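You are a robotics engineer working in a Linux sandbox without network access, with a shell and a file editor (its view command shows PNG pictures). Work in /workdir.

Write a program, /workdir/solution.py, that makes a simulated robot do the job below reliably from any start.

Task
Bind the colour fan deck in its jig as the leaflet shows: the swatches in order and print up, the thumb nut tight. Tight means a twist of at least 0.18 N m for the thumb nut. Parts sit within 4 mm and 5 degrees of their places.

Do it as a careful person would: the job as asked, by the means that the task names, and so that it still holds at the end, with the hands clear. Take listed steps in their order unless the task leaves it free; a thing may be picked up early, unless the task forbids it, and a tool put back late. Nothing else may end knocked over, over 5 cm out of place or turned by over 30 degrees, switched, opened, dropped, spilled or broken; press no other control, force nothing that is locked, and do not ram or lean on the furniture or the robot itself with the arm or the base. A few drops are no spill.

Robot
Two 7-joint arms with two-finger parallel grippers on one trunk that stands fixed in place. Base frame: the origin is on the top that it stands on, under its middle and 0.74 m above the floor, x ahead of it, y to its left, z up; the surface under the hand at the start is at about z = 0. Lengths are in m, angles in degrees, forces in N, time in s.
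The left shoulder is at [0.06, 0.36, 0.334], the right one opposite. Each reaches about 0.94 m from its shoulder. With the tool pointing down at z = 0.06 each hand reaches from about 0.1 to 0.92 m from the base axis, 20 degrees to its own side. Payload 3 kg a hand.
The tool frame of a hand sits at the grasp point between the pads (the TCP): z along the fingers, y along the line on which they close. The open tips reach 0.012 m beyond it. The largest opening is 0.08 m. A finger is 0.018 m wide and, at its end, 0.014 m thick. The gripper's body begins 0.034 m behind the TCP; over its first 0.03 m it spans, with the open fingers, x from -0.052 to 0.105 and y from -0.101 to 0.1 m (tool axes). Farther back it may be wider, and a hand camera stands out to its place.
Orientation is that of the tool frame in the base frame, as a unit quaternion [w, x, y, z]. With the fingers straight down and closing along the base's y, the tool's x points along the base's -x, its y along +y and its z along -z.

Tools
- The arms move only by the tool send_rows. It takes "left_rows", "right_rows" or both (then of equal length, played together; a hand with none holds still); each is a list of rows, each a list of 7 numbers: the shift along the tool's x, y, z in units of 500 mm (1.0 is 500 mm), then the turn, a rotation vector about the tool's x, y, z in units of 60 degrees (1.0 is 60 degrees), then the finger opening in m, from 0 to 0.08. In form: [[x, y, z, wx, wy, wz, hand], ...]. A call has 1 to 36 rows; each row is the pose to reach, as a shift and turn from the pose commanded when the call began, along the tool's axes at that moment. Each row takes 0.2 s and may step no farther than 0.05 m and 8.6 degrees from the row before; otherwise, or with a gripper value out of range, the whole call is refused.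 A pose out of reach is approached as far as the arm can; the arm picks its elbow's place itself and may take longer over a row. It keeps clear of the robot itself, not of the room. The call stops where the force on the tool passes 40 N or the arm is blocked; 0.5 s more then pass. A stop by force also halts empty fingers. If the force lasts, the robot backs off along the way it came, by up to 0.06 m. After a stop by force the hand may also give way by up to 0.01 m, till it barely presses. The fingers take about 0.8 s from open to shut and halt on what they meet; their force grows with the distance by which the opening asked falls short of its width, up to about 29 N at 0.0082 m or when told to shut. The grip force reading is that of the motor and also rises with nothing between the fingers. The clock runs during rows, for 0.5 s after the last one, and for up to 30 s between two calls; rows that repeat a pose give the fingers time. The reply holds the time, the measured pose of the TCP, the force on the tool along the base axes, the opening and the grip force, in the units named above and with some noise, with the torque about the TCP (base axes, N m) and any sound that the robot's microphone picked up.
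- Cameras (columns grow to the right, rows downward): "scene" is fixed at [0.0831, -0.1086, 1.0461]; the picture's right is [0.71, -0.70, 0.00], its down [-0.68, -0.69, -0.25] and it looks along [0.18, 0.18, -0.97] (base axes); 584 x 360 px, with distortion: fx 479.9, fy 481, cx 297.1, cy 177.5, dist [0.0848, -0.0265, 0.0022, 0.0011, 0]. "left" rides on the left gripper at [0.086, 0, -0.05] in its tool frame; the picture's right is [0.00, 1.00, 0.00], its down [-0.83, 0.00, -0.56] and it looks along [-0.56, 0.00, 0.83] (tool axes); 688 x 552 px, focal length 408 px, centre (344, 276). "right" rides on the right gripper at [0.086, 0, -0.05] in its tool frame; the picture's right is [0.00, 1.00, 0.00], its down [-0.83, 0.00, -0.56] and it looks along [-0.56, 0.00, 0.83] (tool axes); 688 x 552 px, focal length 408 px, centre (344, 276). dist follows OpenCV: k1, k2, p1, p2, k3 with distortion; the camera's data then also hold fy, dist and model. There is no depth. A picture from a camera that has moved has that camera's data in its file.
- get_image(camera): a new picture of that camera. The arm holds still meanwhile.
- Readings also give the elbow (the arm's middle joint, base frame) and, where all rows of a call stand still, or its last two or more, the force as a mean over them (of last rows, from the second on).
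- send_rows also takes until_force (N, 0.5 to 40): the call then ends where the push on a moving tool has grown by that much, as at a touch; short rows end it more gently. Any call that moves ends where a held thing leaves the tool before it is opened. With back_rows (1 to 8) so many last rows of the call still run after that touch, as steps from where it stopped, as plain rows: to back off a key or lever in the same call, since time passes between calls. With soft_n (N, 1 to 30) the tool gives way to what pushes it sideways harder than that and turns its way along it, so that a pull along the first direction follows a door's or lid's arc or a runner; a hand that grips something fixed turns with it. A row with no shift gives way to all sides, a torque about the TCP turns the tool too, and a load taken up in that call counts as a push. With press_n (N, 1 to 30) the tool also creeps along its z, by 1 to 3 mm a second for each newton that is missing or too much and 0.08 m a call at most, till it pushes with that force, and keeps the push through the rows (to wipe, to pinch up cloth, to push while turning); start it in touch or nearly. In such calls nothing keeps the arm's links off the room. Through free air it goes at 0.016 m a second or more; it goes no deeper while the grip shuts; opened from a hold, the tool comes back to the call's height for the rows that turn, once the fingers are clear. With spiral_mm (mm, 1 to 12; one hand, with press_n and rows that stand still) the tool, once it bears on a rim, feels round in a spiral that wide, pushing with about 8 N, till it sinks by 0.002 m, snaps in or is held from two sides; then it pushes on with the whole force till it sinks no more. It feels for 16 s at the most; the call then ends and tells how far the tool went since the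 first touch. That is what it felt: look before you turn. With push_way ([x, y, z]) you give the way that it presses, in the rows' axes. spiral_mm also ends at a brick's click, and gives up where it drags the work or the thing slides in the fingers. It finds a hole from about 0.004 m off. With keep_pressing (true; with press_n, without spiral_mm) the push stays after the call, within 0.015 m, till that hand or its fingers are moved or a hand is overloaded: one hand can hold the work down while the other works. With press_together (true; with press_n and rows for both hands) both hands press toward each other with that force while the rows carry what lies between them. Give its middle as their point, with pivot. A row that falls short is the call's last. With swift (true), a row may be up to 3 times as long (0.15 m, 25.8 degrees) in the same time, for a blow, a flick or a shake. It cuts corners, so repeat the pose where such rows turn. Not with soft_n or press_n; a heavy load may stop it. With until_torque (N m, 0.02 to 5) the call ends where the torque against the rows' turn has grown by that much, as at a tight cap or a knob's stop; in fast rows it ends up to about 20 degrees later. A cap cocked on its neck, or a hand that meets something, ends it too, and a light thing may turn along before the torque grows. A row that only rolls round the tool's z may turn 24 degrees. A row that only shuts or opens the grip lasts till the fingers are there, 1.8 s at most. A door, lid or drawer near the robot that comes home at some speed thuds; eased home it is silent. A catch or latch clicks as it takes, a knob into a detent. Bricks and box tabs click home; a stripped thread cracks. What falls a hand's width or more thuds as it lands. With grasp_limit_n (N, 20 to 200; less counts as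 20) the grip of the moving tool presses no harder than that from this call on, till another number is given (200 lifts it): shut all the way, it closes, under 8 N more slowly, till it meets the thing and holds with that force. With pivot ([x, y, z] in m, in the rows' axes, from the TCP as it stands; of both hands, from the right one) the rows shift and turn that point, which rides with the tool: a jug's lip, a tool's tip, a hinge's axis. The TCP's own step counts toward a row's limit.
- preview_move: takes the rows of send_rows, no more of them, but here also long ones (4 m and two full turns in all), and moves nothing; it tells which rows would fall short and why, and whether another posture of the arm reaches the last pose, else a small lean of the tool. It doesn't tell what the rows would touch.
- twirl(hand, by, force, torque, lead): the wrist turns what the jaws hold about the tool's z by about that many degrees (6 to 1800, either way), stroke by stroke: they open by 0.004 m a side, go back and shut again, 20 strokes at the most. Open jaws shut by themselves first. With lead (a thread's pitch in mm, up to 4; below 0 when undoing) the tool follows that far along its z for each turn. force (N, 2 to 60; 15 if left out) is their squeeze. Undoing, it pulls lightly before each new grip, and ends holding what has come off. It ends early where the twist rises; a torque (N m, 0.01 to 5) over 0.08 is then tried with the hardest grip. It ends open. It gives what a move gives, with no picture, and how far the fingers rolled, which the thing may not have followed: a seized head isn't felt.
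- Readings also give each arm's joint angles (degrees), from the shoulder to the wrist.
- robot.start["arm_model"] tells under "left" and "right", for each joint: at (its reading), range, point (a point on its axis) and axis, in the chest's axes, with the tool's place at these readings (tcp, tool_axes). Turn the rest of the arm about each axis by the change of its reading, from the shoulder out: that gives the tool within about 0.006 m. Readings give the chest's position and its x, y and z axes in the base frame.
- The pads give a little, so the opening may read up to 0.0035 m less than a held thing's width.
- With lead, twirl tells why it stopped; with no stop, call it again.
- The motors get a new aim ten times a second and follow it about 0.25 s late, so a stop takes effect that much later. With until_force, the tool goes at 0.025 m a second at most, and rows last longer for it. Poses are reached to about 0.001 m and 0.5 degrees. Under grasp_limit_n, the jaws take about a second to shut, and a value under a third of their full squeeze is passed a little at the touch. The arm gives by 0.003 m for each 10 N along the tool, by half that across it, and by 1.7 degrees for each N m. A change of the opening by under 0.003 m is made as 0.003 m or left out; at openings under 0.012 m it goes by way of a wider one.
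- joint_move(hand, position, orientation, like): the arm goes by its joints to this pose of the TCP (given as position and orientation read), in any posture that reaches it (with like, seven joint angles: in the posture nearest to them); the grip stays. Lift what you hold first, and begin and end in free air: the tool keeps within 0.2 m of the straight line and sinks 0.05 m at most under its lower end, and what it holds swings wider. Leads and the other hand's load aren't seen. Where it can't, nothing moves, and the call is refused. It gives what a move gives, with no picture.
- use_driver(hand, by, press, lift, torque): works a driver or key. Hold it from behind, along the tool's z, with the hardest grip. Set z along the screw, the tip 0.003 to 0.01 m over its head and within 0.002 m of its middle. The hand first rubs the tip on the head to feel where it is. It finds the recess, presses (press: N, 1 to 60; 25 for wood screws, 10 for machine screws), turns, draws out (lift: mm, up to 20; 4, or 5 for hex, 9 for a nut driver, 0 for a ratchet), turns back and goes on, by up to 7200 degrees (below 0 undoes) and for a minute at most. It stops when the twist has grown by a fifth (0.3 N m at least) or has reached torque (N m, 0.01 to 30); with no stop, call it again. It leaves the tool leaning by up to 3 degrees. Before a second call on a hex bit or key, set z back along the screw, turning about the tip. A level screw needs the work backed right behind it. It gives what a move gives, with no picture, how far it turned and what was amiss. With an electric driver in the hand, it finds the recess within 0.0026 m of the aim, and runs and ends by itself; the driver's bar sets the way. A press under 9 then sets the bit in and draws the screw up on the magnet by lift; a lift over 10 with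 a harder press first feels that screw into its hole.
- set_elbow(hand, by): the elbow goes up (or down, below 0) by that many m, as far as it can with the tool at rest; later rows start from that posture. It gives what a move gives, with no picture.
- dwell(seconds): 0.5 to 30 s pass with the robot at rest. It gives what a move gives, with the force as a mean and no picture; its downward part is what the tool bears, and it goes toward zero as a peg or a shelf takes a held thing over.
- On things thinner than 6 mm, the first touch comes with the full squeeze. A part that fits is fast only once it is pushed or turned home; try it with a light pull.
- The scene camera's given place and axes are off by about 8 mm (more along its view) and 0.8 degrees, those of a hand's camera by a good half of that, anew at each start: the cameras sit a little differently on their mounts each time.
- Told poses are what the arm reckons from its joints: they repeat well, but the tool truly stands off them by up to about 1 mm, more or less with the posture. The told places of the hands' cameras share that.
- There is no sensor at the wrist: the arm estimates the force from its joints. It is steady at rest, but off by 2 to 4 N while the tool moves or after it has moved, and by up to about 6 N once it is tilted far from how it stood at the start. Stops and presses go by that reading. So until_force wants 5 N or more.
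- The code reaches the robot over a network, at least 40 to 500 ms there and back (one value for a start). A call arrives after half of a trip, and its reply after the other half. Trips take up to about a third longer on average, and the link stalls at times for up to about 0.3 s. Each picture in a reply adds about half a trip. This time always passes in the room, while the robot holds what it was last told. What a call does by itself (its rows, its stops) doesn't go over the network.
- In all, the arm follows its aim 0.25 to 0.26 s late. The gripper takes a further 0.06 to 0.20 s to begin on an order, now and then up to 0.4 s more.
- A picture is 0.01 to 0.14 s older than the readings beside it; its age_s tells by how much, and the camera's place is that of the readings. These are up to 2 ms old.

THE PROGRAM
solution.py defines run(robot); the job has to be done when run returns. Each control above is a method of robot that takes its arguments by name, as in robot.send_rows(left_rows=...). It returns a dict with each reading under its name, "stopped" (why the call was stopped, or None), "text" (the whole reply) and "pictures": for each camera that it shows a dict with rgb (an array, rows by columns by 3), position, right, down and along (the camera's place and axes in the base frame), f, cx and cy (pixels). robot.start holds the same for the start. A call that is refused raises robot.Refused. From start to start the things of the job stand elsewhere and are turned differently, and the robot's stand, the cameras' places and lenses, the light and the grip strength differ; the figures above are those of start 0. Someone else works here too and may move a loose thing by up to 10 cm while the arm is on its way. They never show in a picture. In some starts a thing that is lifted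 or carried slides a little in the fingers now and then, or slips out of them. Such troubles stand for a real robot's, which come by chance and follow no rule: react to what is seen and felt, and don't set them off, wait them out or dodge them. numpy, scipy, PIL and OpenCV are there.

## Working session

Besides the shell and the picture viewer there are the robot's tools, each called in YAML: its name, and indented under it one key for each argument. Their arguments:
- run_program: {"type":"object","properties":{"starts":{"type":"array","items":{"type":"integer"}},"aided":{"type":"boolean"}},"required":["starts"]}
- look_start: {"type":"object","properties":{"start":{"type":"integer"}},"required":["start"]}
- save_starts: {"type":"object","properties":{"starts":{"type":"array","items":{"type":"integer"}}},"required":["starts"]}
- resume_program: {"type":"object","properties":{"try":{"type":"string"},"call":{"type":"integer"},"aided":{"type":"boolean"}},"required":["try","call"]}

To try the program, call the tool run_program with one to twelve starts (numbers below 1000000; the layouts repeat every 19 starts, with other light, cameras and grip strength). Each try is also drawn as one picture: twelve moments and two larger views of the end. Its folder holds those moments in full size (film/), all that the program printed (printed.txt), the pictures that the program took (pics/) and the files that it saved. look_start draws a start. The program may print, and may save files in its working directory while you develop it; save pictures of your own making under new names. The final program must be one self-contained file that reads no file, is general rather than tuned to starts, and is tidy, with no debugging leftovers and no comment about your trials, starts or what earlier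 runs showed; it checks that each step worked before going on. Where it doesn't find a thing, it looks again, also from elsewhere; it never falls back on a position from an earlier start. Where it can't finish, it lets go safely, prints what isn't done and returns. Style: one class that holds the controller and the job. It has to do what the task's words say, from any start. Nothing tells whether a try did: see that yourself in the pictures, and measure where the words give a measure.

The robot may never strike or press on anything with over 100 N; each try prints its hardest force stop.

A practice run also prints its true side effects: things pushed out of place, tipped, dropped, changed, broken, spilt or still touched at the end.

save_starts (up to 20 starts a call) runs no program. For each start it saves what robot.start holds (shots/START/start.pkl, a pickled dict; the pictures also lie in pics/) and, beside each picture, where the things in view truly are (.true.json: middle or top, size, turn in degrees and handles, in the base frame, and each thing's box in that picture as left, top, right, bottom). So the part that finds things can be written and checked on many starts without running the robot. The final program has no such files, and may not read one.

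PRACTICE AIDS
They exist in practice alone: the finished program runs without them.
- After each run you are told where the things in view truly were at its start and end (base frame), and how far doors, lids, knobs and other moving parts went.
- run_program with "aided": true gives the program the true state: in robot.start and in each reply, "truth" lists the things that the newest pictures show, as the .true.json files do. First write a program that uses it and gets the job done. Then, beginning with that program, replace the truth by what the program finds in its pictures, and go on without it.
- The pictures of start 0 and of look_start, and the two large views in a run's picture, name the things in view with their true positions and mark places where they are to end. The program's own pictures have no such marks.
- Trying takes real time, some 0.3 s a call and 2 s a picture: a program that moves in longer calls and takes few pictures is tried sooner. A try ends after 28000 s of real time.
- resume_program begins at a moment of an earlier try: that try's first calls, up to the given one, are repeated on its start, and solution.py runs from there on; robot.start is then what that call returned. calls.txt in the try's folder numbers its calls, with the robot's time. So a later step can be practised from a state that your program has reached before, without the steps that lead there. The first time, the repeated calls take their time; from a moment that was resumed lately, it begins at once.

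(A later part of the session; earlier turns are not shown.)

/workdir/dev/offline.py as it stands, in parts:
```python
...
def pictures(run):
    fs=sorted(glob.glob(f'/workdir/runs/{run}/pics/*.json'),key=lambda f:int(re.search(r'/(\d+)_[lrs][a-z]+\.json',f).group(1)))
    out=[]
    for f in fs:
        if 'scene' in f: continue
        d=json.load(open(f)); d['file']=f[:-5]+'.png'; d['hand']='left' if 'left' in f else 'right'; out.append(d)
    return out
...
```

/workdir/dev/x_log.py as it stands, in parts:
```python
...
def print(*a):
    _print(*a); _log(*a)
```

```bash
cd /workdir; sed -n 1400,1777p solution.py
```

```text
            if clearance:
                self.barred[hand].append(part.pose @ grasp.pose)
            if gap(goal, self.tool(hand))[0] > min(grasp.depth / 2, 0.004):
                raise Setback(f"something is in the way beside the {part.name}")
            self.move(hand, raised(self.aim[hand], 0.0005))

    def watch(self, part, views, expected):
        """Updates the part's pose from the pictures taken on the way down to it."""
        spread = {"strip": (5, 5, 3, 1.5, 1.5, 3), "cover": (3, 3, 0.2, 0.1, 0.1, 2)}.get(
            part.shape, (5, 5, 2, 0.5, 0.5, 0.01))
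        pose, share = self.fit(part, part.pose, views[-1:], spread, (20, 10, 5, 3))
        if len(views) > 1:
            together, agreeing = self.fit(part, part.pose, views, spread, (10, 5, 3))
            pose = together if agreeing > 0.8 * share else pose
        if share < 0.45 or gap(pose, expected)[0] > 0.008 or gap(pose, expected)[1] > 8:
            raise Setback(f"the {part.name} is no longer where it was")
        if len(views) == 1 and part.shape == "strip" and not self.print_on_top(part, pose, views):
            raise Setback(f"the {part.name} lies the other way up")
        part.pose = pose

    def grip(self, hand, part, grasp):
        """Comes down on the part, watching it unless it is seen edge on, and shuts the fingers on it."""
        self.opening[hand] = grasp.opening
        self.move(hand, self.aim[hand], rest=2)
        views, part.taken_from = [], part.pose
        for clearance in (grasp.depth + 0.012, 0.0, None):
            if not self.by_faces(grasp):
                views.append(self.look(hand))
                self.watch(part, views, part.taken_from)
            if clearance is not None:
                self.come_down(hand, part, grasp, clearance)
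        if gap(part.pose @ grasp.pose, self.tool(hand))[0] > 0.005:
            raise Setback(f"the {part.name} has shifted under the hand")
        self.shut_on(hand, part, grasp)

    @staticmethod
    def by_faces(grasp):
        return grasp.width == THICKNESS["strip"]

    def shut_on(self, hand, part, grasp):
        in_hand = frame(roll=grasp.skew) @ inv(self.tool(hand)) @ part.pose
        self.set_fingers(hand, 0.0)
        if not self.holds(hand, grasp):
            self.set_fingers(hand, grasp.opening)
            raise Setback(f"the fingers have missed the {part.name}")
        self.held[hand], part.in_hand, part.grasp = part, in_hand, grasp

    def lift(self, hand):
        """Lifts the held part to carrying height; one that hangs on the post is levelled first."""
        part = self.held[hand]
        if self.on_post(part):
            level = frame(part.pose[:3, 3], yaw_of(part.pose), 0, 180 * (part.pose[2, 2] < 0))
            self.move(hand, level @ inv(part.in_hand), 0.003)
        self.move(hand, raised(self.aim[hand], 0.02), 0.005, rest=0)
        self.move(hand, self.over(part.pose, inv(part.in_hand)), 0.02, rest=0)

    def hand_over(self, giver):
        """Passes a plate to the other hand, which takes it from the print side."""
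        part, taker = self.held[giver], self.other(giver)
        # Hands that meet at right angles need more room than those that face each other.
        apart, lean = (0.07, 10) if self.by_faces(part.grasp) else (0.019, 0)
        along = next(at for at in (0.068, 0.027, 0.1, -0.005) if abs(at - inv(part.in_hand)[0, 3]) > apart)
        grasp = self.grasp(along, 180 * (along > MIDDLE), lean, 2 * HALF_WIDTH, 0.008, spare=0.02)
        if part.shape == "cover" and along < MIDDLE:
            grasp = self.post_grasp(0, lean)
        places = [frame((x, y, 0.32), 0, pitch, -90 if taker == "left" else 90) @ frame((-MIDDLE, 0, 0))
                  for x, y, pitch in product((0.4, 0.48), (0, -0.1, 0.1), range(0, 360, 45))]
        offers, takes = [place @ inv(part.in_hand) for place in places], [place @ grasp.pose for place in places]
        back = frame((0, 0, -0.12))
        giving, cost = self.postures(giver, offers, offers)
        taking, more = self.postures(taker, takes, [take @ back for take in takes])
        room = np.array([self.clearances(taker, angles[None], beside)[0, 0] for angles, beside in zip(taking, giving)])
        pick = np.argmin(cost + more + 100 * np.maximum(SWING_ROOM - room, 0))
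        self.park(taker, giving[pick])
        self.travel(giver, giving[pick])
        self.travel(taker, taking[pick])
        self.settle(giver, offers[pick])
        self.remeasure_in_hand(giver, self.look(giver))
        self.opening[taker] = grasp.opening
        for distance in (0.07, 0.03):
            self.settle(taker, part.pose @ grasp.pose @ frame((0, 0, -distance)))
            self.remeasure_in_hand(giver, self.look(taker))
        try:
            self.move(taker, part.pose @ grasp.pose, 0.004, until_force=9)
            self.shut_on(taker, part, grasp)
            self.let_go(giver)
        finally:
            idle = taker if self.held[taker] is None else giver
            self.move(idle, self.aim[idle] @ back, 0.01)
        return taker

    def remeasure_in_hand(self, hand, view):
        """Updates how the held part sits between the fingers. Returns whether the picture shows that."""
        part, tool = self.held[hand], view.tool if view.hand == hand else self.tool(hand)
        if self.by_faces(part.grasp) and view.hand == hand:
            return False
        if part.shape in RINGS:
            spread = (2, 1, 0.5, 1, 2, 0.01)
        else:
            spread = (4, 0.5, 4, 0.2, 6, 0.2) if self.by_faces(part.grasp) else (2, 1, 1.5, 1, 4, 3)
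        results = []
        for pitch, reach in [(0, 12)] + [(pitch, 50) for pitch in (0, 12, -12, 24, -24, 40, -40)]:
            guess = tool @ frame(pitch=pitch) @ part.in_hand
            pose, share = self.fit(part, guess, [view], spread, np.geomspace(reach, 3, 4).round(), tool)
            results.append((pose, share - abs(pitch) / 200))
            if share > 0.85:
                break
        pose, share = best_of(results)
        if share > 0.4:
            part.pose, part.in_hand = pose, inv(tool) @ pose
        return share > 0.4

    @staticmethod
    def pivoted(part):
        """Whether the part has tilted between the fingers by more than the wrist can make up for."""
        return tilt_of(part.grasp.pose @ part.in_hand) > 13

    def remeasure_jig(self, views):
        """Updates where this hand finds the jig: each arm reckons its own place a little differently."""
        hand = views[0].hand
        guess = self.jig_seen_by.get(hand, self.jig.pose)
        pose, share = best_of(self.fit(self.jig, frame((*guess[:2, 3], 0), yaw_of(guess)), views, FIXED, reaches)
                              for reaches in ((6, 3), (16, 8, 4, 3)))
        if share > 0.55:
            self.jig.pose = self.jig_seen_by[hand] = pose
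        return share > 0.55

    def bring_over(self, hand, places, penalties):
        """Carries the held part over the easiest of these places, and returns that one."""
        grasp = inv(self.held[hand].in_hand)
        pick = self.go_above(hand, [place @ grasp for place in places], [self.over(place, grasp) for place in places],
                             penalties)
        self.move(hand, self.aim[hand])
        return places[pick]

    def bring_to_jig(self, hand):
        """Carries the held part over its place; a ring is turned so that the camera sees the jig's label."""
        part, heights = self.held[hand], self.terrain(self.held[hand])
        places = [self.seat(part, hand) @ frame(yaw=yaw) for yaw in range(0, 360, 20 if part.shape in RINGS else 360)]
        tools = [place @ inv(part.in_hand) for place in places]
        self.bring_over(hand, places, [tool[0, 0] + self.crowding(heights, tool, part.grasp) for tool in tools])

    def put_aside(self, hand):
        """Lays the held part down on a free place, or else right below."""
        part = self.held[hand]
        places = self.free_places(part)
        try:
            if not places:
                raise OutOfReach("there is no free place")
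            place = self.bring_over(hand, *zip(*places))
            self.remeasure_in_hand(hand, self.look(hand))
            # A part that has tilted far in the fingers is levelled by what it is laid on.
            tool = place @ (part.grasp.pose if self.pivoted(part) else inv(part.in_hand))
        except OutOfReach:
            tool = raised(self.aim[hand], FINGERTIP - self.aim[hand][2, 3])
        if self.move(hand, raised(tool, 0.004), 0.004, until_force=12):
            self.move(hand, raised(tool, -0.001), 0.001, until_force=6)
        self.let_go(hand)
        self.rise(hand)

    def line_up(self, hand, height, aside):
        """Holds the part with its underside at that height over its place; returns the tool's seated pose."""
        part, view = self.held[hand], self.look(hand)
        if not self.remeasure_in_hand(hand, view) or self.pivoted(part):
            raise Setback(f"the {part.name} sits askew in the fingers")
        self.remeasure_jig([view])
        seat = self.seat(part, hand)
        if part.shape in RINGS:
            seat = frame(seat[:3, 3], yaw_of(part.pose))
        seated = frame(carry(frame(yaw=yaw_of(view.tool)), aside)) @ seat @ inv(part.in_hand)
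        self.settle(hand, raised(seated, height + THICKNESS[part.shape] - seat[2, 3]))
        return seated

    def lower(self, hand):
        """Takes the held part down over the post and between the pins, as far as it goes unturned."""
        part = self.held[hand]
        stack = self.seat(part)[2, 3] - THICKNESS[part.shape]
        height = (JIG_PINS[-1][2] if part.shape == "cover" else POST_TOP) + 0.003
        self.line_up(hand, height + 0.003, np.zeros(3))
        for aside in PROBES:
            seated = self.line_up(hand, height, np.r_[aside, 0] / 1000)
            start = self.aim[hand]
            # The fingertips stop just short of the stack, the nut where the thread begins.
            tips = carry(seated, [(x, 0, FINGERTIP) for x in (-0.007, 0.007)])[:, 2].min()
            end = raised(seated, POST_TOP - THREAD_LEAD_IN - stack if part.shape == "nut"
                         else max(stack + 0.0008 - tips, 0.0))
            entered = self.move(hand, raised(start, max(-0.009, end[2, 3] - start[2, 3])), 0.001, 0,
                                until_force=10 if part.shape in RINGS else 6)
            if entered:
                self.move(hand, end, 0.003, until_force=9)
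            self.remeasure_in_hand(hand, self.look(hand))
            short = part.pose[2, 3] - self.seat(part)[2, 3] - (end - seated)[2, 3]
            if short < 0.0025 and tilt_of(part.pose) < 6:
                return
            if entered and self.on_post(part):
                height = part.pose[2, 3] - THICKNESS[part.shape] + 0.003
            self.move(hand, raised(seated, height + 0.003 - stack), 0.003, rest=2)
        raise Setback(f"the {part.name} does not go down to its place")

    def twirl(self, hand, degrees, torque, squeeze):
        """Turns the nut on and leaves the fingers open. Returns whether its twist rose to that torque."""
        self.held[hand] = None
        self.reading = self.robot.twirl(hand=hand, by=degrees, force=squeeze, torque=torque, lead=THREAD_PITCH)
        self.aim[hand], self.opening[hand] = self.tool(hand), self.reading[hand + "_opening"]
        ending = self.reading["stopped"] or ""
        if self.opening[hand] < 2 * RINGS["nut"][1] + 0.006:
            self.let_go(hand)
        if "no room" in ending:
            self.cramped[hand] += 1
            raise Setback(f"the {hand} arm has no room to turn the thumb nut")
        return "rose to the torque" in ending

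    def centre_on(self, hand, nut):
        """Sets the open hand upright around the nut on the post. Returns how many mm the nut has yet to go."""
        seat = self.seat(nut, hand)
        nut.pose, share = self.fit_on_post(nut, [self.look(hand)])
        if share < 0.4:
            nut.pose = raised(seat, np.clip((self.tool(hand) - seat)[2, 3] - 0.002, 0, 0.008))
        self.settle(hand, downward(nut.pose[:3, 3], yaw_of(self.aim[hand]) + 180))
        return 1000 * (nut.pose - seat)[2, 3]

    def tighten(self, hand):
        """Runs the nut down the thread until it bears on the collar and withstands the proof twist."""
        nut = self.held[hand]
        self.move(hand, raised(self.aim[hand], -0.002), 0.001, until_force=6)
        left = 1000 * (nut.pose - self.seat(nut))[2, 3]
        if tilt_of(self.aim[hand]) < 178:
            self.let_go(hand)
            left = self.centre_on(hand, nut)
        for _ in range(10):
            self.twirl(hand, int(np.clip(360 * left / THREAD_PITCH, 240, 1080)), SNUG_TWIST, 20)
            left = self.centre_on(hand, nut)
            if left < 2 and self.twirl(hand, 30, PROOF_TWIST, 60):
                self.twirl(hand, 60, LAST_TWIST, 60)
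                return
        raise Setback("the thumb nut does not get tight")

    def confirm(self, hand, part):
        """Draws the hand back and looks whether the part lies in its place."""
        self.move(hand, raised(self.aim[hand], 0.135 - self.aim[hand][2, 3]), 0.02, rest=2)
        views = [self.look(hand)]
        if part.shape == "cover":
            views.append(self.look_at(hand, self.jig.pose[:3, 3], 0.21, (0, -20, 20), (-15,)))
        part.pose, part.done = self.seat(part, hand), True
        self.remeasure_jig(views)
        spread = ON_POST if part.shape in RINGS else ON_STACK
        part.pose, share = self.fit(part, self.seat(part, hand), views, spread, (8, 4, 3))
        part.done = share > 0.4 and self.in_place(part, hand)
        if not part.done:
            raise Setback(f"the {part.name} does not lie in its place")

    # ---------------------------------------------------------------------- the job

    def prepare(self):
        """Finds the jig and the parts, and calibrates the cameras."""
        for hand in HANDS:
            self.draw_back(hand)
        views = []
        for shift in (0.0, 0.04, -0.04):
            views += self.survey(shift)
            self.note_places(views)
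            if self.jig.pose is not None:
                break
        else:
            raise Setback("the jig is nowhere to be seen")
        for hand in HANDS:
            self.calibrate(hand)
        self.note_places(views)
        self.find_boards()
        self.map_clutter(views)
        for part in self.parts:
            if part.shape in RINGS:
                part.pose = next(iter(self.sightings(part, views)), None)
        self.map_clutter(views)
        for yaws in ((0, -20, 20), (-70, -45), (70, 45)):
            with suppress(Setback):
                if self.remeasure_jig(self.views_of(self.jig.pose[:3, 3], 0.22, [(yaws, (-15, -25))], 1)):
                    return

    def take(self, part):
        """Grips the part. Returns the hand and whether the grasp serves for fitting, or None twice."""
        for _ in range(8):
            choice = self.choose_grasp(part)
            if choice is None:
                break
            hand, grasp, direct = choice
            part.tried.append((hand, part.pose @ grasp.pose))
            with suppress(OutOfReach):
                self.go_above(hand, [part.pose @ grasp.pose], [self.over(part.pose, grasp.pose)])
                part.misses += 1
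                self.grip(hand, part, grasp)
                part.tried, part.misses = [], 0
                return hand, direct
        return None, None

    def fetch(self, part):
        """Takes the part and fits it, or else brings it to where it can be taken better."""
        hand, direct = self.take(part) if part.misses < 2 or self.on_post(part) else (None, None)
        if hand is None:
            part.tried, part.misses = [], 0
            return self.drag(part)
        if part.shape != "nut" or not self.on_post(part):
            self.lift(hand)
            if not direct:
                return self.put_aside(self.hand_over(hand) if tilt_of(part.grasp.pose) < 120 else hand)
            self.bring_to_jig(hand)
            self.lower(hand)
        if part.shape == "nut":
            self.tighten(hand)
        else:
            self.let_go(hand)
        return self.confirm(hand, part)

    def mend_stack(self, part):
        """Refits the part below this one if it has been knocked out of its place. Returns whether it had."""
        below = self.parts[self.rank(part) - 1]
        if part.shape == "cover" or self.on_post(part):
            return False
        if not self.inspect(below, self.seat(below)) or self.in_place(below, tilt=8):
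            below.pose = self.seat(below)
            return False
        below.done = False
        self.mend_stack(below)
        self.install(below)
        return True

    def install(self, part):
        """Brings one part to its place, finding it anew after each setback."""
        lost = part.pose is None
        for attempt in range(20):
            try:
                needs_close_look = attempt or part.shape != "strip"
                if lost or (needs_close_look and not self.inspect(part, part.pose)):
                    self.search(part)
                part.done, lost = part.shape != "nut" and self.in_place(part), False
                if not part.done and not (attempt and self.mend_stack(part)):
                    self.fetch(part)
            except (Setback, self.robot.Refused) as setback:
                if part.pose is None:
                    raise
                print(f"Trying again: {setback}.")
                self.free_hands()
                lost = True
            if part.done:
                return
        raise Setback(f"the {part.name} could not be fitted")

    def free_hands(self):
        """Lays down what the hands hold and lifts them; a nut stays on the post, whose thread may have taken."""
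        for hand, part in self.held.items():
            if part is not None and not (part.shape == "nut" and self.on_post(part)):
                with suppress(Setback):
                    self.put_aside(hand)
            if self.opening[hand] == 0:
                self.let_go(hand)
            self.rise(hand)

    def run(self):
        """Does the job; whatever happens, it ends with the hands empty and clear."""
        try:
            self.prepare()
            for part in self.parts:
                if not part.done:
                    self.install(part)
                if part.shape == "cover":
                    self.post = (self.post + (inv(self.jig.pose) @ part.pose)[:2, 3]) / 2
            print("The fan deck is bound.")
        except Exception as trouble:
            print(f"Stopped: {trouble}. Not done:", ", ".join(part.name for part in self.parts if not part.done))
        with suppress(Setback, self.robot.Refused):
            self.free_hands()
        for hand in HANDS:
            with suppress(Setback, self.robot.Refused):
                self.park(hand)


def run(robot):
    FanDeckBinder(robot).run()
```

```bash
cd /workdir; ls runs/048_start2029 | head; cat runs/048_start2029/printed.txt; grep -n -i "stop" runs/048_start2029/calls.txt | cut -c1-220 | head -20; head -5 runs/048_start2029/calls.txt | cut -c1-250; cat dev/offline.py
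```

```text
calls.txt
film
film.png
pics
printed.txt
solution.py
Trying again: the teal swatch sits askew in the fingers.
The fan deck is bound.
1 1.4 s send_rows
2 3.1 s send_rows
3 4.6 s send_rows
4 7.0 s send_rows
5 9.0 s joint_move
"""Replays prepare() of an unaided run from its pics."""
import json,glob,re
from replay import *
def pictures(run):
    fs=sorted(glob.glob(f'/workdir/runs/{run}/pics/*.json'),key=lambda f:int(re.search(r'/(\d+)_[lrs][a-z]+\.json',f).group(1)))
    out=[]
    for f in fs:
        if 'scene' in f: continue
        d=json.load(open(f)); d['file']=f[:-5]+'.png'; d['hand']='left' if 'left' in f else 'right'; out.append(d)
    return out
def load(d):
    d=dict(d); d['rgb']=cv2.imread(d['file'])[...,::-1].copy(); return d
def binder(run, like):
    b0,_=get(like,numbers(like)[0]); ps=pictures(run)
    class R:
        def get_image(s,camera): return {'pictures':{camera:load(s.next)}}
    b0.robot=R(); b0.gain=dict.fromkeys(HANDS)
    def look(d):
        b0.robot.next=d; b0.reading[d['hand']+'_opening']=0.08; return b0.look(d['hand'])
    return b0,ps[2:],look
def prepared(run, like):
    b,ps,look=binder(run,like)
    vs=[look(d) for d in ps[:6]]; b.note_places(vs); k=6
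    for hand in HANDS:
        cal=[]
        while ps[k]['hand']==hand and len(cal)<5: cal.append(look(ps[k])); k+=1
        part=min((p for p in b.parts[1:9] if p.pose is not None),key=lambda p:norm((b.middle(p)-cal[0].tool[:3,3])[:2]))
        b.fit_mount(part,cal)
    b.note_places(vs); b.find_boards(); b.map_clutter(vs)
    for p in b.parts:
        if p.shape in RINGS: p.pose=next(iter(b.sightings(p,vs)),None)
    b.map_clutter(vs)
    return b,vs,ps,look
def clutter_picture(b,scale=3):
    h=b.terrain(); x,y=np.meshgrid(np.arange(*WORKSPACE[:2],CELL/scale),np.arange(*WORKSPACE[2:],CELL/scale),indexing='ij')
    return cv2.applyColorMap(np.uint8(np.clip(h(np.stack([x,y],-1))/0.12,0,1)*255),cv2.COLORMAP_TURBO)[::-1,::-1].copy()
```

```bash
cd /workdir; for s in runs/047_start* runs/048_start*; do if [ -d $s ]; then echo "== $s"; cat $s/printed.txt | cut -c1-100; fi; done
```

```text
== runs/047_start2014
Trying again: the blue swatch is not between the fingers.
Trying again: the green swatch is not between the fingers.
Trying again: the green swatch is not between the fingers.
Trying again: the pink swatch is not between the fingers.
Trying again: the thumb nut is no longer where it was.
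The fan deck is bound.
== runs/047_start2015
Trying again: the red swatch sits askew in the fingers.
Trying again: the right arm has no room to turn the thumb nut.
The fan deck is bound.
== runs/047_start2016
Trying again: the front cover is not between the fingers.
The fan deck is bound.
== runs/047_start2017
The fan deck is bound.
== runs/047_start2018
Trying again: the spacer collar is no longer where it was.
The fan deck is bound.
== runs/047_start2019
The fan deck is bound.
== runs/047_start2020
Trying again: the pink swatch is not between the fingers.
Trying again: something is in the way beside the pink swatch.
Trying again: something is in the way beside the pink swatch.
The fan deck is bound.
== runs/047_start2021
The fan deck is bound.
== runs/047_start2022
Trying again: the back cover is no longer where it was.
The fan deck is bound.
== runs/047_start2023
The fan deck is bound.
== runs/047_start2024
The fan deck is bound.
== runs/047_start2025
Trying again: the red swatch is not between the fingers.
The fan deck is bound.
== runs/048_start2026
Trying again: the thumb nut sits askew in the fingers.
Trying again: the spacer collar is no longer where it was.
The fan deck is bound.
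== runs/048_start2027
The fan deck is bound.
== runs/048_start2028
Trying again: the thumb nut sits askew in the fingers.
The fan deck is bound.
== runs/048_start2029
Trying again: the teal swatch sits askew in the fingers.
The fan deck is bound.
== runs/048_start2030
The fan deck is bound.
== runs/048_start2031
The fan deck is bound.
== runs/048_start2032
Trying again: the teal swatch sits askew in the fingers.
The fan deck is bound.
== runs/048_start2033
The fan deck is bound.
== runs/048_start2034
Trying again: the red swatch sits askew in the fingers.
Trying again: the right arm has no room to turn the thumb nut.
The fan deck is bound.
== runs/048_start2035
The fan deck is bound.
== runs/048_start2036
The fan deck is bound.
== runs/048_start2037
The fan deck is bound.
```

```bash
cd /workdir; ls runs/048_start2029/pics | wc -l; ls runs/048_start2029/pics | head -8; wc -l runs/048_start2029/calls.txt; cat runs/048_start2029/pics/$(ls runs/048_start2029/pics | grep json | sed -n 20p); cat dev/build.py; cat dev/hooks.py; cat dev/l.sh dev/s.sh dev/v.sh
```

```text
262
000_left.json
000_left.png
000_right.json
000_right.png
000_scene.json
000_scene.png
011_right.json
011_right.png
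525 runs/048_start2029/calls.txt
{"position": [0.2974, 0.1871, 0.2302], "right": [0.671, 0.7415, -0.0008], "down": [0.6489, -0.5866, 0.4845], "along": [0.3587, -0.3257, -0.8747], "f": 407.6, "cx": 344.0, "cy": 276.0, "age_s": 0.025}#!/usr/bin/env python3
"""build.py [run call [extra.py]] : solution.py = main.py + hooks (+ resumed state)"""
import sys, base64
a=sys.argv[1:]
src=open('/workdir/dev/main.py').read()
head='\n\n_STEPS = "survey inspect search grip lift bring_over lower tighten confirm put_aside hand_over drag".split()\n'
if len(a)>=2:
    head+='_RESUME = %r\n_CALL = %d\n'%(base64.b64encode(open(f'/workdir/runs/{a[0]}/state{int(a[1]):04d}.bin','rb').read()).decode(),int(a[1]))
    head+='def _resumed(b):\n    FanDeckBinder.prepare = lambda s: None\n    b.run()\n'
else: head+='_RESUME = None\n'
out=src+head+open('/workdir/dev/hooks.py').read()
if len(a) in (1,3): out+='\n'+open(a[-1]).read()
open('/workdir/solution.py','w').write(out)
compile(out,'solution.py','exec')


# ======================= development hooks (never in the final file) =======================
import pickle as _pk, time as _time, traceback as _tb, base64 as _b64, zlib as _zl
np.set_printoptions(suppress=True, linewidth=200)
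_T = {}


def _log(*a):
    with open("log.txt", "a") as f:
        f.write(" ".join(map(str, a)) + "\n")


def _p(pose):
    e = Rotation.from_matrix(pose[:3, :3]).as_euler("ZYX", degrees=True)
    return "[%.1f %.1f %.1f | %.1f %.1f %.1f]" % (*(pose[:3, 3] * 1000), *e)


class _Proxy:
    def __init__(s, robot):
        s.r, s.n, s.start, s.Refused, s.clock = robot, 0, robot.start, robot.Refused, 0

    def __getattr__(s, name):
        def call(**kw):
            s.n += 1
            try:
                out = getattr(s.r, name)(**kw)
            except s.Refused as e:
                s.n -= 1
                _log("   #%d %s REFUSED %s %s" % (s.n, name, e, {k: np.round(v, 3).tolist() for k, v in kw.items() if k in ("position", "like")}))
                raise
            for t in out.get("truth") or []:
                _T[t["name"]] = t
            s.clock = out.get("clock", s.clock)
            hand = kw.get("hand") or ("left" if "left_rows" in kw else "right")
            if name == "preview_move":
                if "fall short" in out["text"]:
                    _log("   #%d preview %s" % (s.n, out["text"][:300]))
            elif name != "get_image":
                extra = {k: v for k, v in kw.items() if not k.endswith("rows") and k not in ("hand", "position", "orientation", "like")}
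                _log("   #%d %.0fs %s %s %s at %s F %s op %.4f g %.0f %s %s" % (
                    s.n, s.clock, name[:5], hand[0], extra or "", (np.array(out[hand + "_position"]) * 1000).round(1), out[hand + "_force"],
                    out[hand + "_opening"], out[hand + "_grip_force"], ("STOP " + out["stopped"][:110]) if out["stopped"] else "",
                    [l for l in out["text"].split("\n") if "sound" in l or "heard" in l] or ""))
                if name == "joint_move":
                    d = np.array(out[hand + "_joint angles"]) - kw["like"]
                    if abs(d).max() > 6:
                        _log("      POSTURE differs", d.round(), np.round(kw["like"]))
                if name == "twirl" or "spiral_mm" in kw or "press_n" in kw or "until_torque" in kw:
                    _log("      TEXT", " / ".join(l for l in out["text"].split("\n") if not l.startswith(("left_", "right_", "chest", "clock")))[:700], out[hand + "_wrist_torque"])
            return out
        return call


def _wrap(name, after=None, before=None):
    old = getattr(FanDeckBinder, name)

    def new(self, *a, **k):
        if before:
            before(self, *a, **k)
        try:
            out = old(self, *a, **k)
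        except Setback as e:
            if not getattr(e, "logged", 0):
                e.logged = 1
                _log("SETBACK in", name, e)
            raise
        if after:
            after(self, out, *a, **k)
        return out
    setattr(FanDeckBinder, name, new)


def _state(self):
    st = {k: v for k, v in self.__dict__.items() if k != "robot"}
    return _zl.compress(_pk.dumps(st), 1)


_light = _state


def _looked(self, view, hand):
    view.n = self.robot.n
    cv2.imwrite("v%04d.png" % view.n, np.uint8(np.clip(view.rgb / self.gain[hand], 0, 255).round())[..., ::-1])
    _pk.dump(({k: (np.packbits(v > 0) if k == "clear" else v) for k, v in view.__dict__.items() if k != "rgb"}, _light(self), dict(_T)), open("v%04d.pkl" % view.n, "wb"))
    _log("   #%d look %s" % (view.n, hand))


def _fitted(self, out, thing, guess, views, spread, *a):
    pose, share = out
    true = ""
    if thing.name in _T:
        t = _T[thing.name]
        mid = carry(pose, (MIDDLE if thing.shape in ("strip", "cover") else 0, 0, -THICKNESS[thing.shape] / 2))
        true = "vs truth %s" % ((mid - t["centre"]) * 1000).round(1)
    _log("  fit %s v%s %s share %.2f moved %.1f mm %.1f deg %s" % (thing.name, [v.n for v in views], _p(pose), share, gap(pose, guess)[0] * 1000, gap(pose, guess)[1], true))


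def _mark(self, part):
    _log("== install", part.name, "call", self.robot.n, "clock", self.robot.clock, "real %.0f cpu %.0f" % (_time.time() - _T0, _time.process_time()))
    open("state%04d.bin" % self.robot.n, "wb").write(_state(self))


def _step(name):
    def before(self, *a, **k):
        _log(" -", name, *[getattr(x, "name", x) for x in a if isinstance(x, str) or hasattr(x, "name")], "call", self.robot.n)
        if name in ("screw_on",):
            open("state%04d.bin" % self.robot.n, "wb").write(_state(self))
    return before


_wrap("look", _looked)
_wrap("fit", _fitted)
_wrap("install", None, _mark)
_wrap("choose_grasp", lambda s, o, *a: _log("  grasp", o and (o[0], _p(o[1].pose), "crowd %.1f" % o[1].crowding, "direct" if o[2] else "REGRASP")))
_wrap("choose_shift", lambda s, o, p: _log("  shift", (o * 1000).round(), "of", _p(p.pose)))
_wrap("inspect", lambda s, o, p, g: _log("  INSPECTED", p.name, o and _p(p.pose), "view", s.robot.n))
_wrap("calibrate", lambda s, o, h: _log("  calibrated", h, _p(s.mount_error[h])))
_wrap("remeasure_in_hand", lambda s, o, h, *a: _log("  in hand", _p(s.held[h].in_hand)))
for _n in _STEPS:
    if hasattr(FanDeckBinder, _n):
        _wrap(_n, None, _step(_n))


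def run(robot):
    global _T0
    _T0 = _time.time()
    proxy = _Proxy(robot)
    try:
        if _RESUME:
            b = FanDeckBinder.__new__(FanDeckBinder)
            b.__dict__.update(_pk.loads(_zl.decompress(_b64.b64decode(_RESUME))))
            b.robot = proxy
            for p in b.parts:
                if not hasattr(p, "misses"):
                    p.taken_from, p.tried, p.misses = None, [], 0
            if not hasattr(b, 'barred'):
                b.barred, b.cramped = {h: [] for h in HANDS}, dict.fromkeys(HANDS, 0)
            proxy.n = _CALL
            _resumed(b)
        else:
            FanDeckBinder(proxy).run()
    except BaseException:
        _log(_tb.format_exc())
        print("CRASH", _tb.format_exc()[-300:])
    _log("END calls", proxy.n, "clock", proxy.clock, "real %.0f cpu %.0f" % (_time.time() - _T0, _time.process_time()))
#!/bin/bash
# l.sh run from to : log between call numbers, shortened
awk -v a=$2 -v b=$3 '/^   #/{n=substr($1,2)+0} n>=a && n<=b' /workdir/runs/$1/log.txt | grep -v -E "^ - park|look (left|right)$" | sed -E "s/'until_force': /uf/; s/send_ //; s/ +/ /g; s/STOP stopped in row/STOP/; s/the force on the tool changed.*/FORCE/; s/ swatch//; s/vs truth/T/" | cut -c1-${4:-170}
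#!/bin/bash
# s.sh run [from to width] : the events of a run
/workdir/dev/l.sh $1 ${2:-0} ${3:-99999} ${4:-170} | grep -E "STOP|REFUSED|SETBACK|== |preview|grasp|shift|INSPECTED|INJECT|hand_over|put_aside|Error|line [0-9]+|END|SKIP" | sed -E 's/ clock.*//; s/\(left hand\)|\(right hand\)//; s/; the commanded.*//; s/ op 0.* STOP/ STOP/'
#!/bin/bash
# v.sh run cols scale n1 n2 ... : montage of logged views
d=/workdir/runs/$1; c=$2; s=$3; shift 3; f=""
for n in "$@"; do f="$f $d/v$(printf %04d $n).png"; done
python3 /workdir/dev/mont.py /tmp/a.png $c $s $f
```

```bash
cd /workdir/dev; python3 - <<'E'
from offline import *
for run in ('048_start2029',):
    ps=pictures(run)
    print(' '.join('%s%s:%.0f,%.0f,%.0f'%(d['file'].split('/')[-1].split('_')[0],d['hand'][0],*(np.array(d['position'])*1000)) for d in ps[30:75]))
E
awk '{d=$2-p; p=$2; if($1>130 && $1<260) printf "%s:%.1f%s ", $1,d,substr($4,1,1)}' /workdir/runs/048_start2029/calls.txt; cat mont.py
```

```text
135r:258,219,73 142r:244,21,168 145r:243,21,145 149r:243,20,85 153r:243,20,185 162l:56,-121,167 164l:55,-122,91 168l:55,-122,71 176l:244,20,166 179l:243,21,143 183l:243,20,88 187l:242,20,184 197r:298,294,153 199r:300,293,77 202r:298,294,58 212r:229,20,152 219r:263,-82,77 230l:193,-89,379 233l:141,-14,242 237l:121,-98,242 243r:266,82,243 246r:267,-42,242 254l:250,-76,166 256l:249,-77,92 259l:250,-78,72 267l:242,21,166 269l:243,21,143 273l:244,20,92 277l:244,20,183 281l:213,-148,167 283l:213,-149,92 286l:213,-149,73 294l:244,21,168 296l:243,20,144 300l:243,20,96 303l:244,21,184 311r:102,142,168 313r:99,144,94 316r:99,144,74 324r:244,21,168 326r:244,19,145 330r:243,21,102 333r:244,20,186 337r:259,295,167 340r:259,294,94
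131:2.8j 132:2.0j 133:1.3s 134:0.3p 135:2.4s 136:0.2g 137:4.2s 138:0.2g 139:1.5s 140:1.5s 141:0.2g 142:1.8s 143:1.7s 144:1.6s 145:1.3s 146:2.0j 147:0.2p 148:1.1s 149:0.2g 150:1.6s 151:0.2g 152:1.5s 153:2.7s 154:3.9s 155:0.2g 156:2.2s 157:2.1s 158:0.2g 159:3.8j 160:2.1j 161:1.8j 162:1.8j 163:2.1j 164:1.5s 165:0.2p 166:2.3s 167:0.2g 168:4.2s 169:0.2g 170:1.5s 171:1.5s 172:0.2g 173:1.8s 174:1.5s 175:1.5s 176:2.2s 177:4.3j 178:2.2j 179:0.1p 180:1.1s 181:0.2g 182:3.1s 183:4.7j 184:2.7j 185:0.2p 186:1.1s 187:0.2g 188:5.6s 189:2.0s 190:1.7s 191:1.9s 192:2.5j 193:2.4j 194:2.3j 195:2.3j 196:2.2s 197:0.2g 198:2.1j 199:1.1s 200:0.2g 201:3.0j 202:1.2s 203:0.2g 204:3.3j 205:2.3j 206:2.8j 207:1.9j 208:2.3s 209:0.2g 210:2.9j 211:1.1s 212:0.2g 213:4.2j 214:1.9j 215:2.4j 216:3.0j 217:0.2p 218:1.7s 219:0.2g 220:4.2s 221:0.2g 222:1.5s 223:1.5s 224:0.2g 225:1.8s 226:1.5s 227:1.6s 228:4.8j 229:0.2p 230:1.1s 231:0.2g 232:1.7s 233:0.2g 234:1.4s 235:2.5s 236:3.7s 237:0.2g 238:2.0s 239:2.1s 240:0.2g 241:4.2j 242:0.2p 243:1.5s 244:0.2g 245:4.0s 246:0.2g 247:1.4s 248:1.6s 249:0.2g 250:2.0s 251:1.5s 252:1.5s 253:1.8j 254:0.2p 255:1.1s 256:0.1g 257:1.7s 258:0.2g 259:1.5s import sys, cv2, numpy as np, glob
def mont(files, out, cols=2, scale=1.0):
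    ims=[cv2.imread(f) if isinstance(f,str) else f for f in files]
    h=max(i.shape[0] for i in ims); w=max(i.shape[1] for i in ims)
    o=[]
    for f,i in zip(files,ims):
        c=np.zeros((h,w,3),np.uint8); c[:i.shape[0],:i.shape[1]]=i
        c=cv2.resize(c,None,fx=scale,fy=scale,interpolation=cv2.INTER_CUBIC if scale>1 else cv2.INTER_AREA)
        if isinstance(f,str): cv2.putText(c,'/'.join(f.split('/')[-3:]).replace('pics/',''),(4,14),0,0.45,(0,255,255),1)
        o.append(c)
    while len(o)%cols: o.append(o[0]*0)
    cv2.imwrite(out,np.vstack([np.hstack(o[j:j+cols]) for j in range(0,len(o),cols)]))
if __name__=='__main__':
    mont(sys.argv[4:],sys.argv[1],int(sys.argv[2]),float(sys.argv[3]))
```

```bash
cd /workdir/runs/048_start2029/pics; python3 /workdir/dev/mont.py /tmp/a.png 3 0.55 197_right.png 199_right.png 202_right.png 212_right.png 219_right.png 230_left.png; cd /workdir; for s in 047_start2015 048_start2032 048_start2034; do python3 - $s <<'E'
import sys,glob,json,re,numpy as np
fs=sorted(glob.glob(f'/workdir/runs/{sys.argv[1]}/pics/*.json'))
print(sys.argv[1],len(fs))
E
done
```

```text
047_start2015 138
048_start2032 123
048_start2034 142
```

View /tmp/a.png

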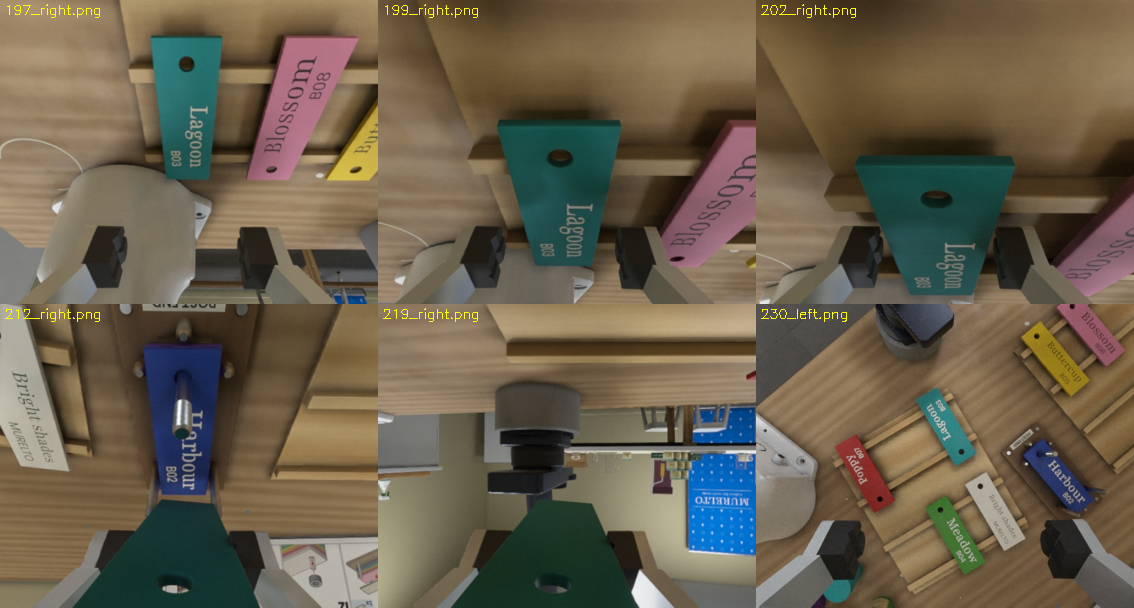

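```bash
cd /workdir; cat > solution.py <<'E'
def run(robot):
    r = robot.start
    print(r["stopped"], r["right_position"], r["right_orientation"], r["right_force"], r["right_opening"])
E
```

```text
(no output)
```

resume_program:
  try: "048_start2029"
  call: 188

```text
start 2029: the program ran to its end; ended at 306 s after 0 calls; force stops 0; side effects: fan teal is still touched; picture: runs/049_start2029/film.png
truly, at the start (base frame, m): back cover middle [0.365, 0.124, 0.045], turned -134.0 degrees; purple swatch middle [0.351, 0.218, 0.016], turned -90.0 degrees; blue swatch middle [0.146, -0.138, 0.016], turned -100.0 degrees; teal swatch middle [0.191, 0.293, 0.016], turned 90.0 degrees; green swatch middle [0.303, -0.164, 0.016], turned -100.0 degrees; yellow swatch middle [0.19, 0.143, 0.016], turned -90.0 degrees; orange swatch middle [0.351, 0.293, 0.016], turned -90.0 degrees; red swatch middle [0.133, -0.212, 0.016], turned 80.0 degrees; pink swatch middle [0.191, 0.218, 0.016], turned -90.0 degrees; front cover middle [0.316, -0.091, 0.016], turned -100.0 degrees; spacer collar middle [0.468, 0.324, 0.005], turned 43.0 degrees; thumb nut middle [0.422, -0.254, 0.007], turned -56.0 degrees; leaflet middle [0.634, 0.119, 0.133], turned -86.0 degrees; ribbed drying board middle [0.271, 0.218, 0.007], turned -90.0 degrees
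truly, at the end (base frame, m): back cover middle [0.336, 0.02, 0.049], turned -90.0 degrees; purple swatch middle [0.335, 0.02, 0.024], turned -90.0 degrees; blue swatch middle [0.335, 0.02, 0.028], turned -90.0 degrees; teal swatch middle [0.16, -0.062, 0.02], turned 81.0 degrees; green swatch middle [0.303, -0.164, 0.016], turned -100.0 degrees; yellow swatch middle [0.19, 0.143, 0.016], turned -90.0 degrees; orange swatch middle [0.351, 0.293, 0.016], turned -90.0 degrees; red swatch middle [0.133, -0.212, 0.016], turned 80.0 degrees; pink swatch middle [0.191, 0.218, 0.016], turned -90.0 degrees; front cover middle [0.316, -0.091, 0.016], turned -100.0 degrees; spacer collar middle [0.468, 0.324, 0.005], turned 43.0 degrees; thumb nut middle [0.422, -0.254, 0.007], turned -56.0 degrees; ribbed drying board middle [0.224, -0.151, 0.007], turned -100.0 degrees; ribbed drying board middle [0.271, 0.218, 0.007], turned -90.0 degrees; purple tester pot middle [0.24, -0.423, 0.026], turned -85.0 degrees
None [0.1727, -0.064, 0.0294] [-0.009, 0.993, -0.082, -0.088] [-0.4, 0.4, 4.6] 0.0391
```

```bash
cd /workdir; cp solution.py dev/x_probe.py; cp dev/main_v8.py solution.py
```

```text
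(no output)
```

```bash
cd /workdir/dev; ./build.py
```

```text
(no output)
```

run_program:
  starts: [2029,2026,2028,2020]
  aided: true

```text
start 2029: the program ran to its end; ended at 1037 s after 524 calls; force stops 0; side effects: none; picture: runs/050_start2029/film.png
truly, at the start (base frame, m): back cover middle [0.365, 0.124, 0.045], turned -134.0 degrees; purple swatch middle [0.351, 0.218, 0.016], turned -90.0 degrees; blue swatch middle [0.146, -0.138, 0.016], turned -100.0 degrees; teal swatch middle [0.191, 0.293, 0.016], turned 90.0 degrees; green swatch middle [0.303, -0.164, 0.016], turned -100.0 degrees; yellow swatch middle [0.19, 0.143, 0.016], turned -90.0 degrees; orange swatch middle [0.351, 0.293, 0.016], turned -90.0 degrees; red swatch middle [0.133, -0.212, 0.016], turned 80.0 degrees; pink swatch middle [0.191, 0.218, 0.016], turned -90.0 degrees; front cover middle [0.316, -0.091, 0.016], turned -100.0 degrees; spacer collar middle [0.468, 0.324, 0.005], turned 43.0 degrees; thumb nut middle [0.422, -0.254, 0.007], turned -56.0 degrees; leaflet middle [0.634, 0.119, 0.133], turned -86.0 degrees; ribbed drying board middle [0.271, 0.218, 0.007], turned -90.0 degrees
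truly, at the end (base frame, m): back cover middle [0.335, 0.02, 0.048], turned -89.0 degrees; purple swatch middle [0.335, 0.02, 0.024], turned -89.0 degrees; blue swatch middle [0.334, 0.02, 0.028], turned -89.0 degrees; teal swatch middle [0.335, 0.02, 0.032], turned -89.0 degrees; green swatch middle [0.334, 0.02, 0.036], turned -89.0 degrees; yellow swatch middle [0.335, 0.02, 0.04], turned -89.0 degrees; orange swatch middle [0.335, 0.02, 0.044], turned -89.0 degrees; red swatch middle [0.335, 0.02, 0.048], turned -89.0 degrees; pink swatch middle [0.334, 0.02, 0.052], turned -89.0 degrees; front cover middle [0.335, 0.02, 0.056], turned -89.0 degrees; spacer collar middle [0.287, 0.019, 0.062], turned 83.0 degrees; thumb nut middle [0.287, 0.019, 0.073], turned -10.0 degrees
Trying again: the teal swatch sits askew in the fingers.
The fan deck is bound.

start 2026: the program ran to its end; ended at 863 s after 472 calls; force stops 0; side effects: none; picture: runs/050_start2026/film.png
truly, at the start (base frame, m): back cover middle [0.21, -0.117, 0.039], turned -11.0 degrees; purple swatch middle [0.357, 0.138, 0.016], turned -91.0 degrees; blue swatch middle [0.245, -0.277, 0.016], turned -92.0 degrees; teal swatch middle [0.199, 0.217, 0.016], turned 89.0 degrees; green swatch middle [0.404, -0.281, 0.016], turned -92.0 degrees; yellow swatch middle [0.195, 0.067, 0.016], turned -91.0 degrees; orange swatch middle [0.359, 0.213, 0.016], turned -91.0 degrees; red swatch middle [0.243, -0.352, 0.016], turned 88.0 degrees; pink swatch middle [0.197, 0.142, 0.016], turned -91.0 degrees; front cover middle [0.406, -0.206, 0.016], turned -92.0 degrees; spacer collar middle [0.129, -0.118, 0.005], turned 4.0 degrees; thumb nut middle [0.404, -0.336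, 0.012], turned -112.0 degrees; leaflet middle [0.598, -0.067, 0.133], turned -88.0 degrees; ribbed drying board middle [0.325, -0.279, 0.007], turned -92.0 degrees; orange tester pot middle [0.404, -0.441, 0.026], turned -120.0 degrees; sign arch middle [0.479, -0.52, 0.048], turned -90.0 degrees
truly, at the end (base frame, m): back cover middle [0.334, -0.08, 0.048], turned -90.0 degrees; blue swatch middle [0.334, -0.079, 0.028], turned -90.0 degrees; teal swatch middle [0.333, -0.08, 0.032], turned -89.0 degrees; green swatch middle [0.334, -0.08, 0.036], turned -90.0 degrees; yellow swatch middle [0.334, -0.08, 0.04], turned -90.0 degrees; orange swatch middle [0.334, -0.08, 0.044], turned -90.0 degrees; red swatch middle [0.334, -0.08, 0.048], turned -90.0 degrees; pink swatch middle [0.334, -0.08, 0.052], turned -90.0 degrees; front cover middle [0.334, -0.08, 0.056], turned -90.0 degrees; spacer collar middle [0.286, -0.081, 0.062], turned 84.0 degrees; thumb nut middle [0.287, -0.08, 0.073], turned -164.0 degrees
The fan deck is bound.

start 2028: the program ran to its end; ended at 928 s after 446 calls; force stops 0; side effects: none; picture: runs/050_start2028/film.png
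truly, at the start (base frame, m): back cover middle [0.121, 0.118, 0.031], turned 23.0 degrees; purple swatch middle [0.389, 0.17, 0.016], turned -97.0 degrees; blue swatch middle [0.241, -0.222, 0.016], turned -91.0 degrees; teal swatch middle [0.24, 0.265, 0.016], turned 83.0 degrees; green swatch middle [0.401, -0.225, 0.016], turned -91.0 degrees; yellow swatch middle [0.22, 0.117, 0.016], turned -97.0 degrees; orange swatch middle [0.398, 0.245, 0.016], turned -97.0 degrees; red swatch middle [0.24, -0.297, 0.016], turned 89.0 degrees; pink swatch middle [0.23, 0.191, 0.016], turned -97.0 degrees; front cover middle [0.403, -0.151, 0.016], turned -91.0 degrees; spacer collar middle [0.399, 0.022, 0.005], turned -17.0 degrees; thumb nut middle [0.475, -0.034, 0.007], turned -64.0 degrees; leaflet middle [0.636, 0.008, 0.133], turned -93.0 degrees
truly, at the end (base frame, m): back cover middle [0.335, -0.03, 0.048], turned -90.0 degrees; purple swatch middle [0.335, -0.03, 0.024], turned -90.0 degrees; blue swatch middle [0.335, -0.03, 0.028], turned -90.0 degrees; teal swatch middle [0.335, -0.029, 0.032], turned -90.0 degrees; green swatch middle [0.335, -0.03, 0.036], turned -90.0 degrees; yellow swatch middle [0.336, -0.03, 0.04], turned -90.0 degrees; orange swatch middle [0.335, -0.03, 0.044], turned -89.0 degrees; red swatch middle [0.335, -0.03, 0.048], turned -90.0 degrees; pink swatch middle [0.336, -0.03, 0.052], turned -90.0 degrees; front cover middle [0.336, -0.03, 0.056], turned -90.0 degrees; spacer collar middle [0.288, -0.03, 0.062], turned -102.0 degrees; thumb nut middle [0.288, -0.03, 0.073], turned 86.0 degrees
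The fan deck is bound.

start 2020: the program ran to its end; ended at 937 s after 485 calls; force stops 0; side effects: none; picture: runs/050_start2020/film.png
truly, at the start (base frame, m): back cover middle [0.243, -0.081, 0.045], turned -80.0 degrees; purple swatch middle [0.403, 0.278, 0.016], turned -72.0 degrees; blue swatch middle [0.273, -0.17, 0.016], turned -90.0 degrees; teal swatch middle [0.227, 0.299, 0.016], turned 108.0 degrees; green swatch middle [0.433, -0.17, 0.016], turned -90.0 degrees; yellow swatch middle [0.274, 0.157, 0.016], turned -72.0 degrees; orange swatch middle [0.379, 0.349, 0.016], turned -72.0 degrees; red swatch middle [0.273, -0.245, 0.016], turned 90.0 degrees; pink swatch middle [0.251, 0.228, 0.016], turned -72.0 degrees; front cover middle [0.433, -0.095, 0.016], turned -90.0 degrees; spacer collar middle [0.512, 0.0, 0.005], turned 147.0 degrees; thumb nut middle [0.138, -0.215, 0.007], turned -45.0 degrees; leaflet middle [0.639, 0.02, 0.133], turned -90.0 degrees; ribbed drying board middle [0.353, -0.17, 0.007], turned -90.0 degrees; ribbed drying board middle [0.327, 0.253, 0.007], turned -72.0 degrees; orange tester pot middle [0.404, -0.341, 0.026], turned -120.0 degrees
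truly, at the end (base frame, m): back cover middle [0.334, 0.02, 0.048], turned -90.0 degrees; purple swatch middle [0.335, 0.02, 0.024], turned -90.0 degrees; blue swatch middle [0.335, 0.02, 0.028], turned -90.0 degrees; teal swatch middle [0.335, 0.02, 0.032], turned -90.0 degrees; green swatch middle [0.335, 0.02, 0.036], turned -89.0 degrees; yellow swatch middle [0.335, 0.02, 0.04], turned -90.0 degrees; orange swatch middle [0.335, 0.02, 0.044], turned -90.0 degrees; red swatch middle [0.335, 0.02, 0.048], turned -89.0 degrees; pink swatch middle [0.335, 0.02, 0.052], turned -89.0 degrees; front cover middle [0.335, 0.02, 0.056], turned -89.0 degrees; spacer collar middle [0.288, 0.02, 0.062], turned 149.0 degrees; thumb nut middle [0.287, 0.02, 0.073], turned -4.0 degrees
Trying again: the blue swatch is not between the fingers.
The fan deck is bound.
```

```bash
cd /workdir; cp dev/main_v8.py solution.py; ls runs | tail -5
```

```text
049_start2029
050_start2020
050_start2026
050_start2028
050_start2029
```

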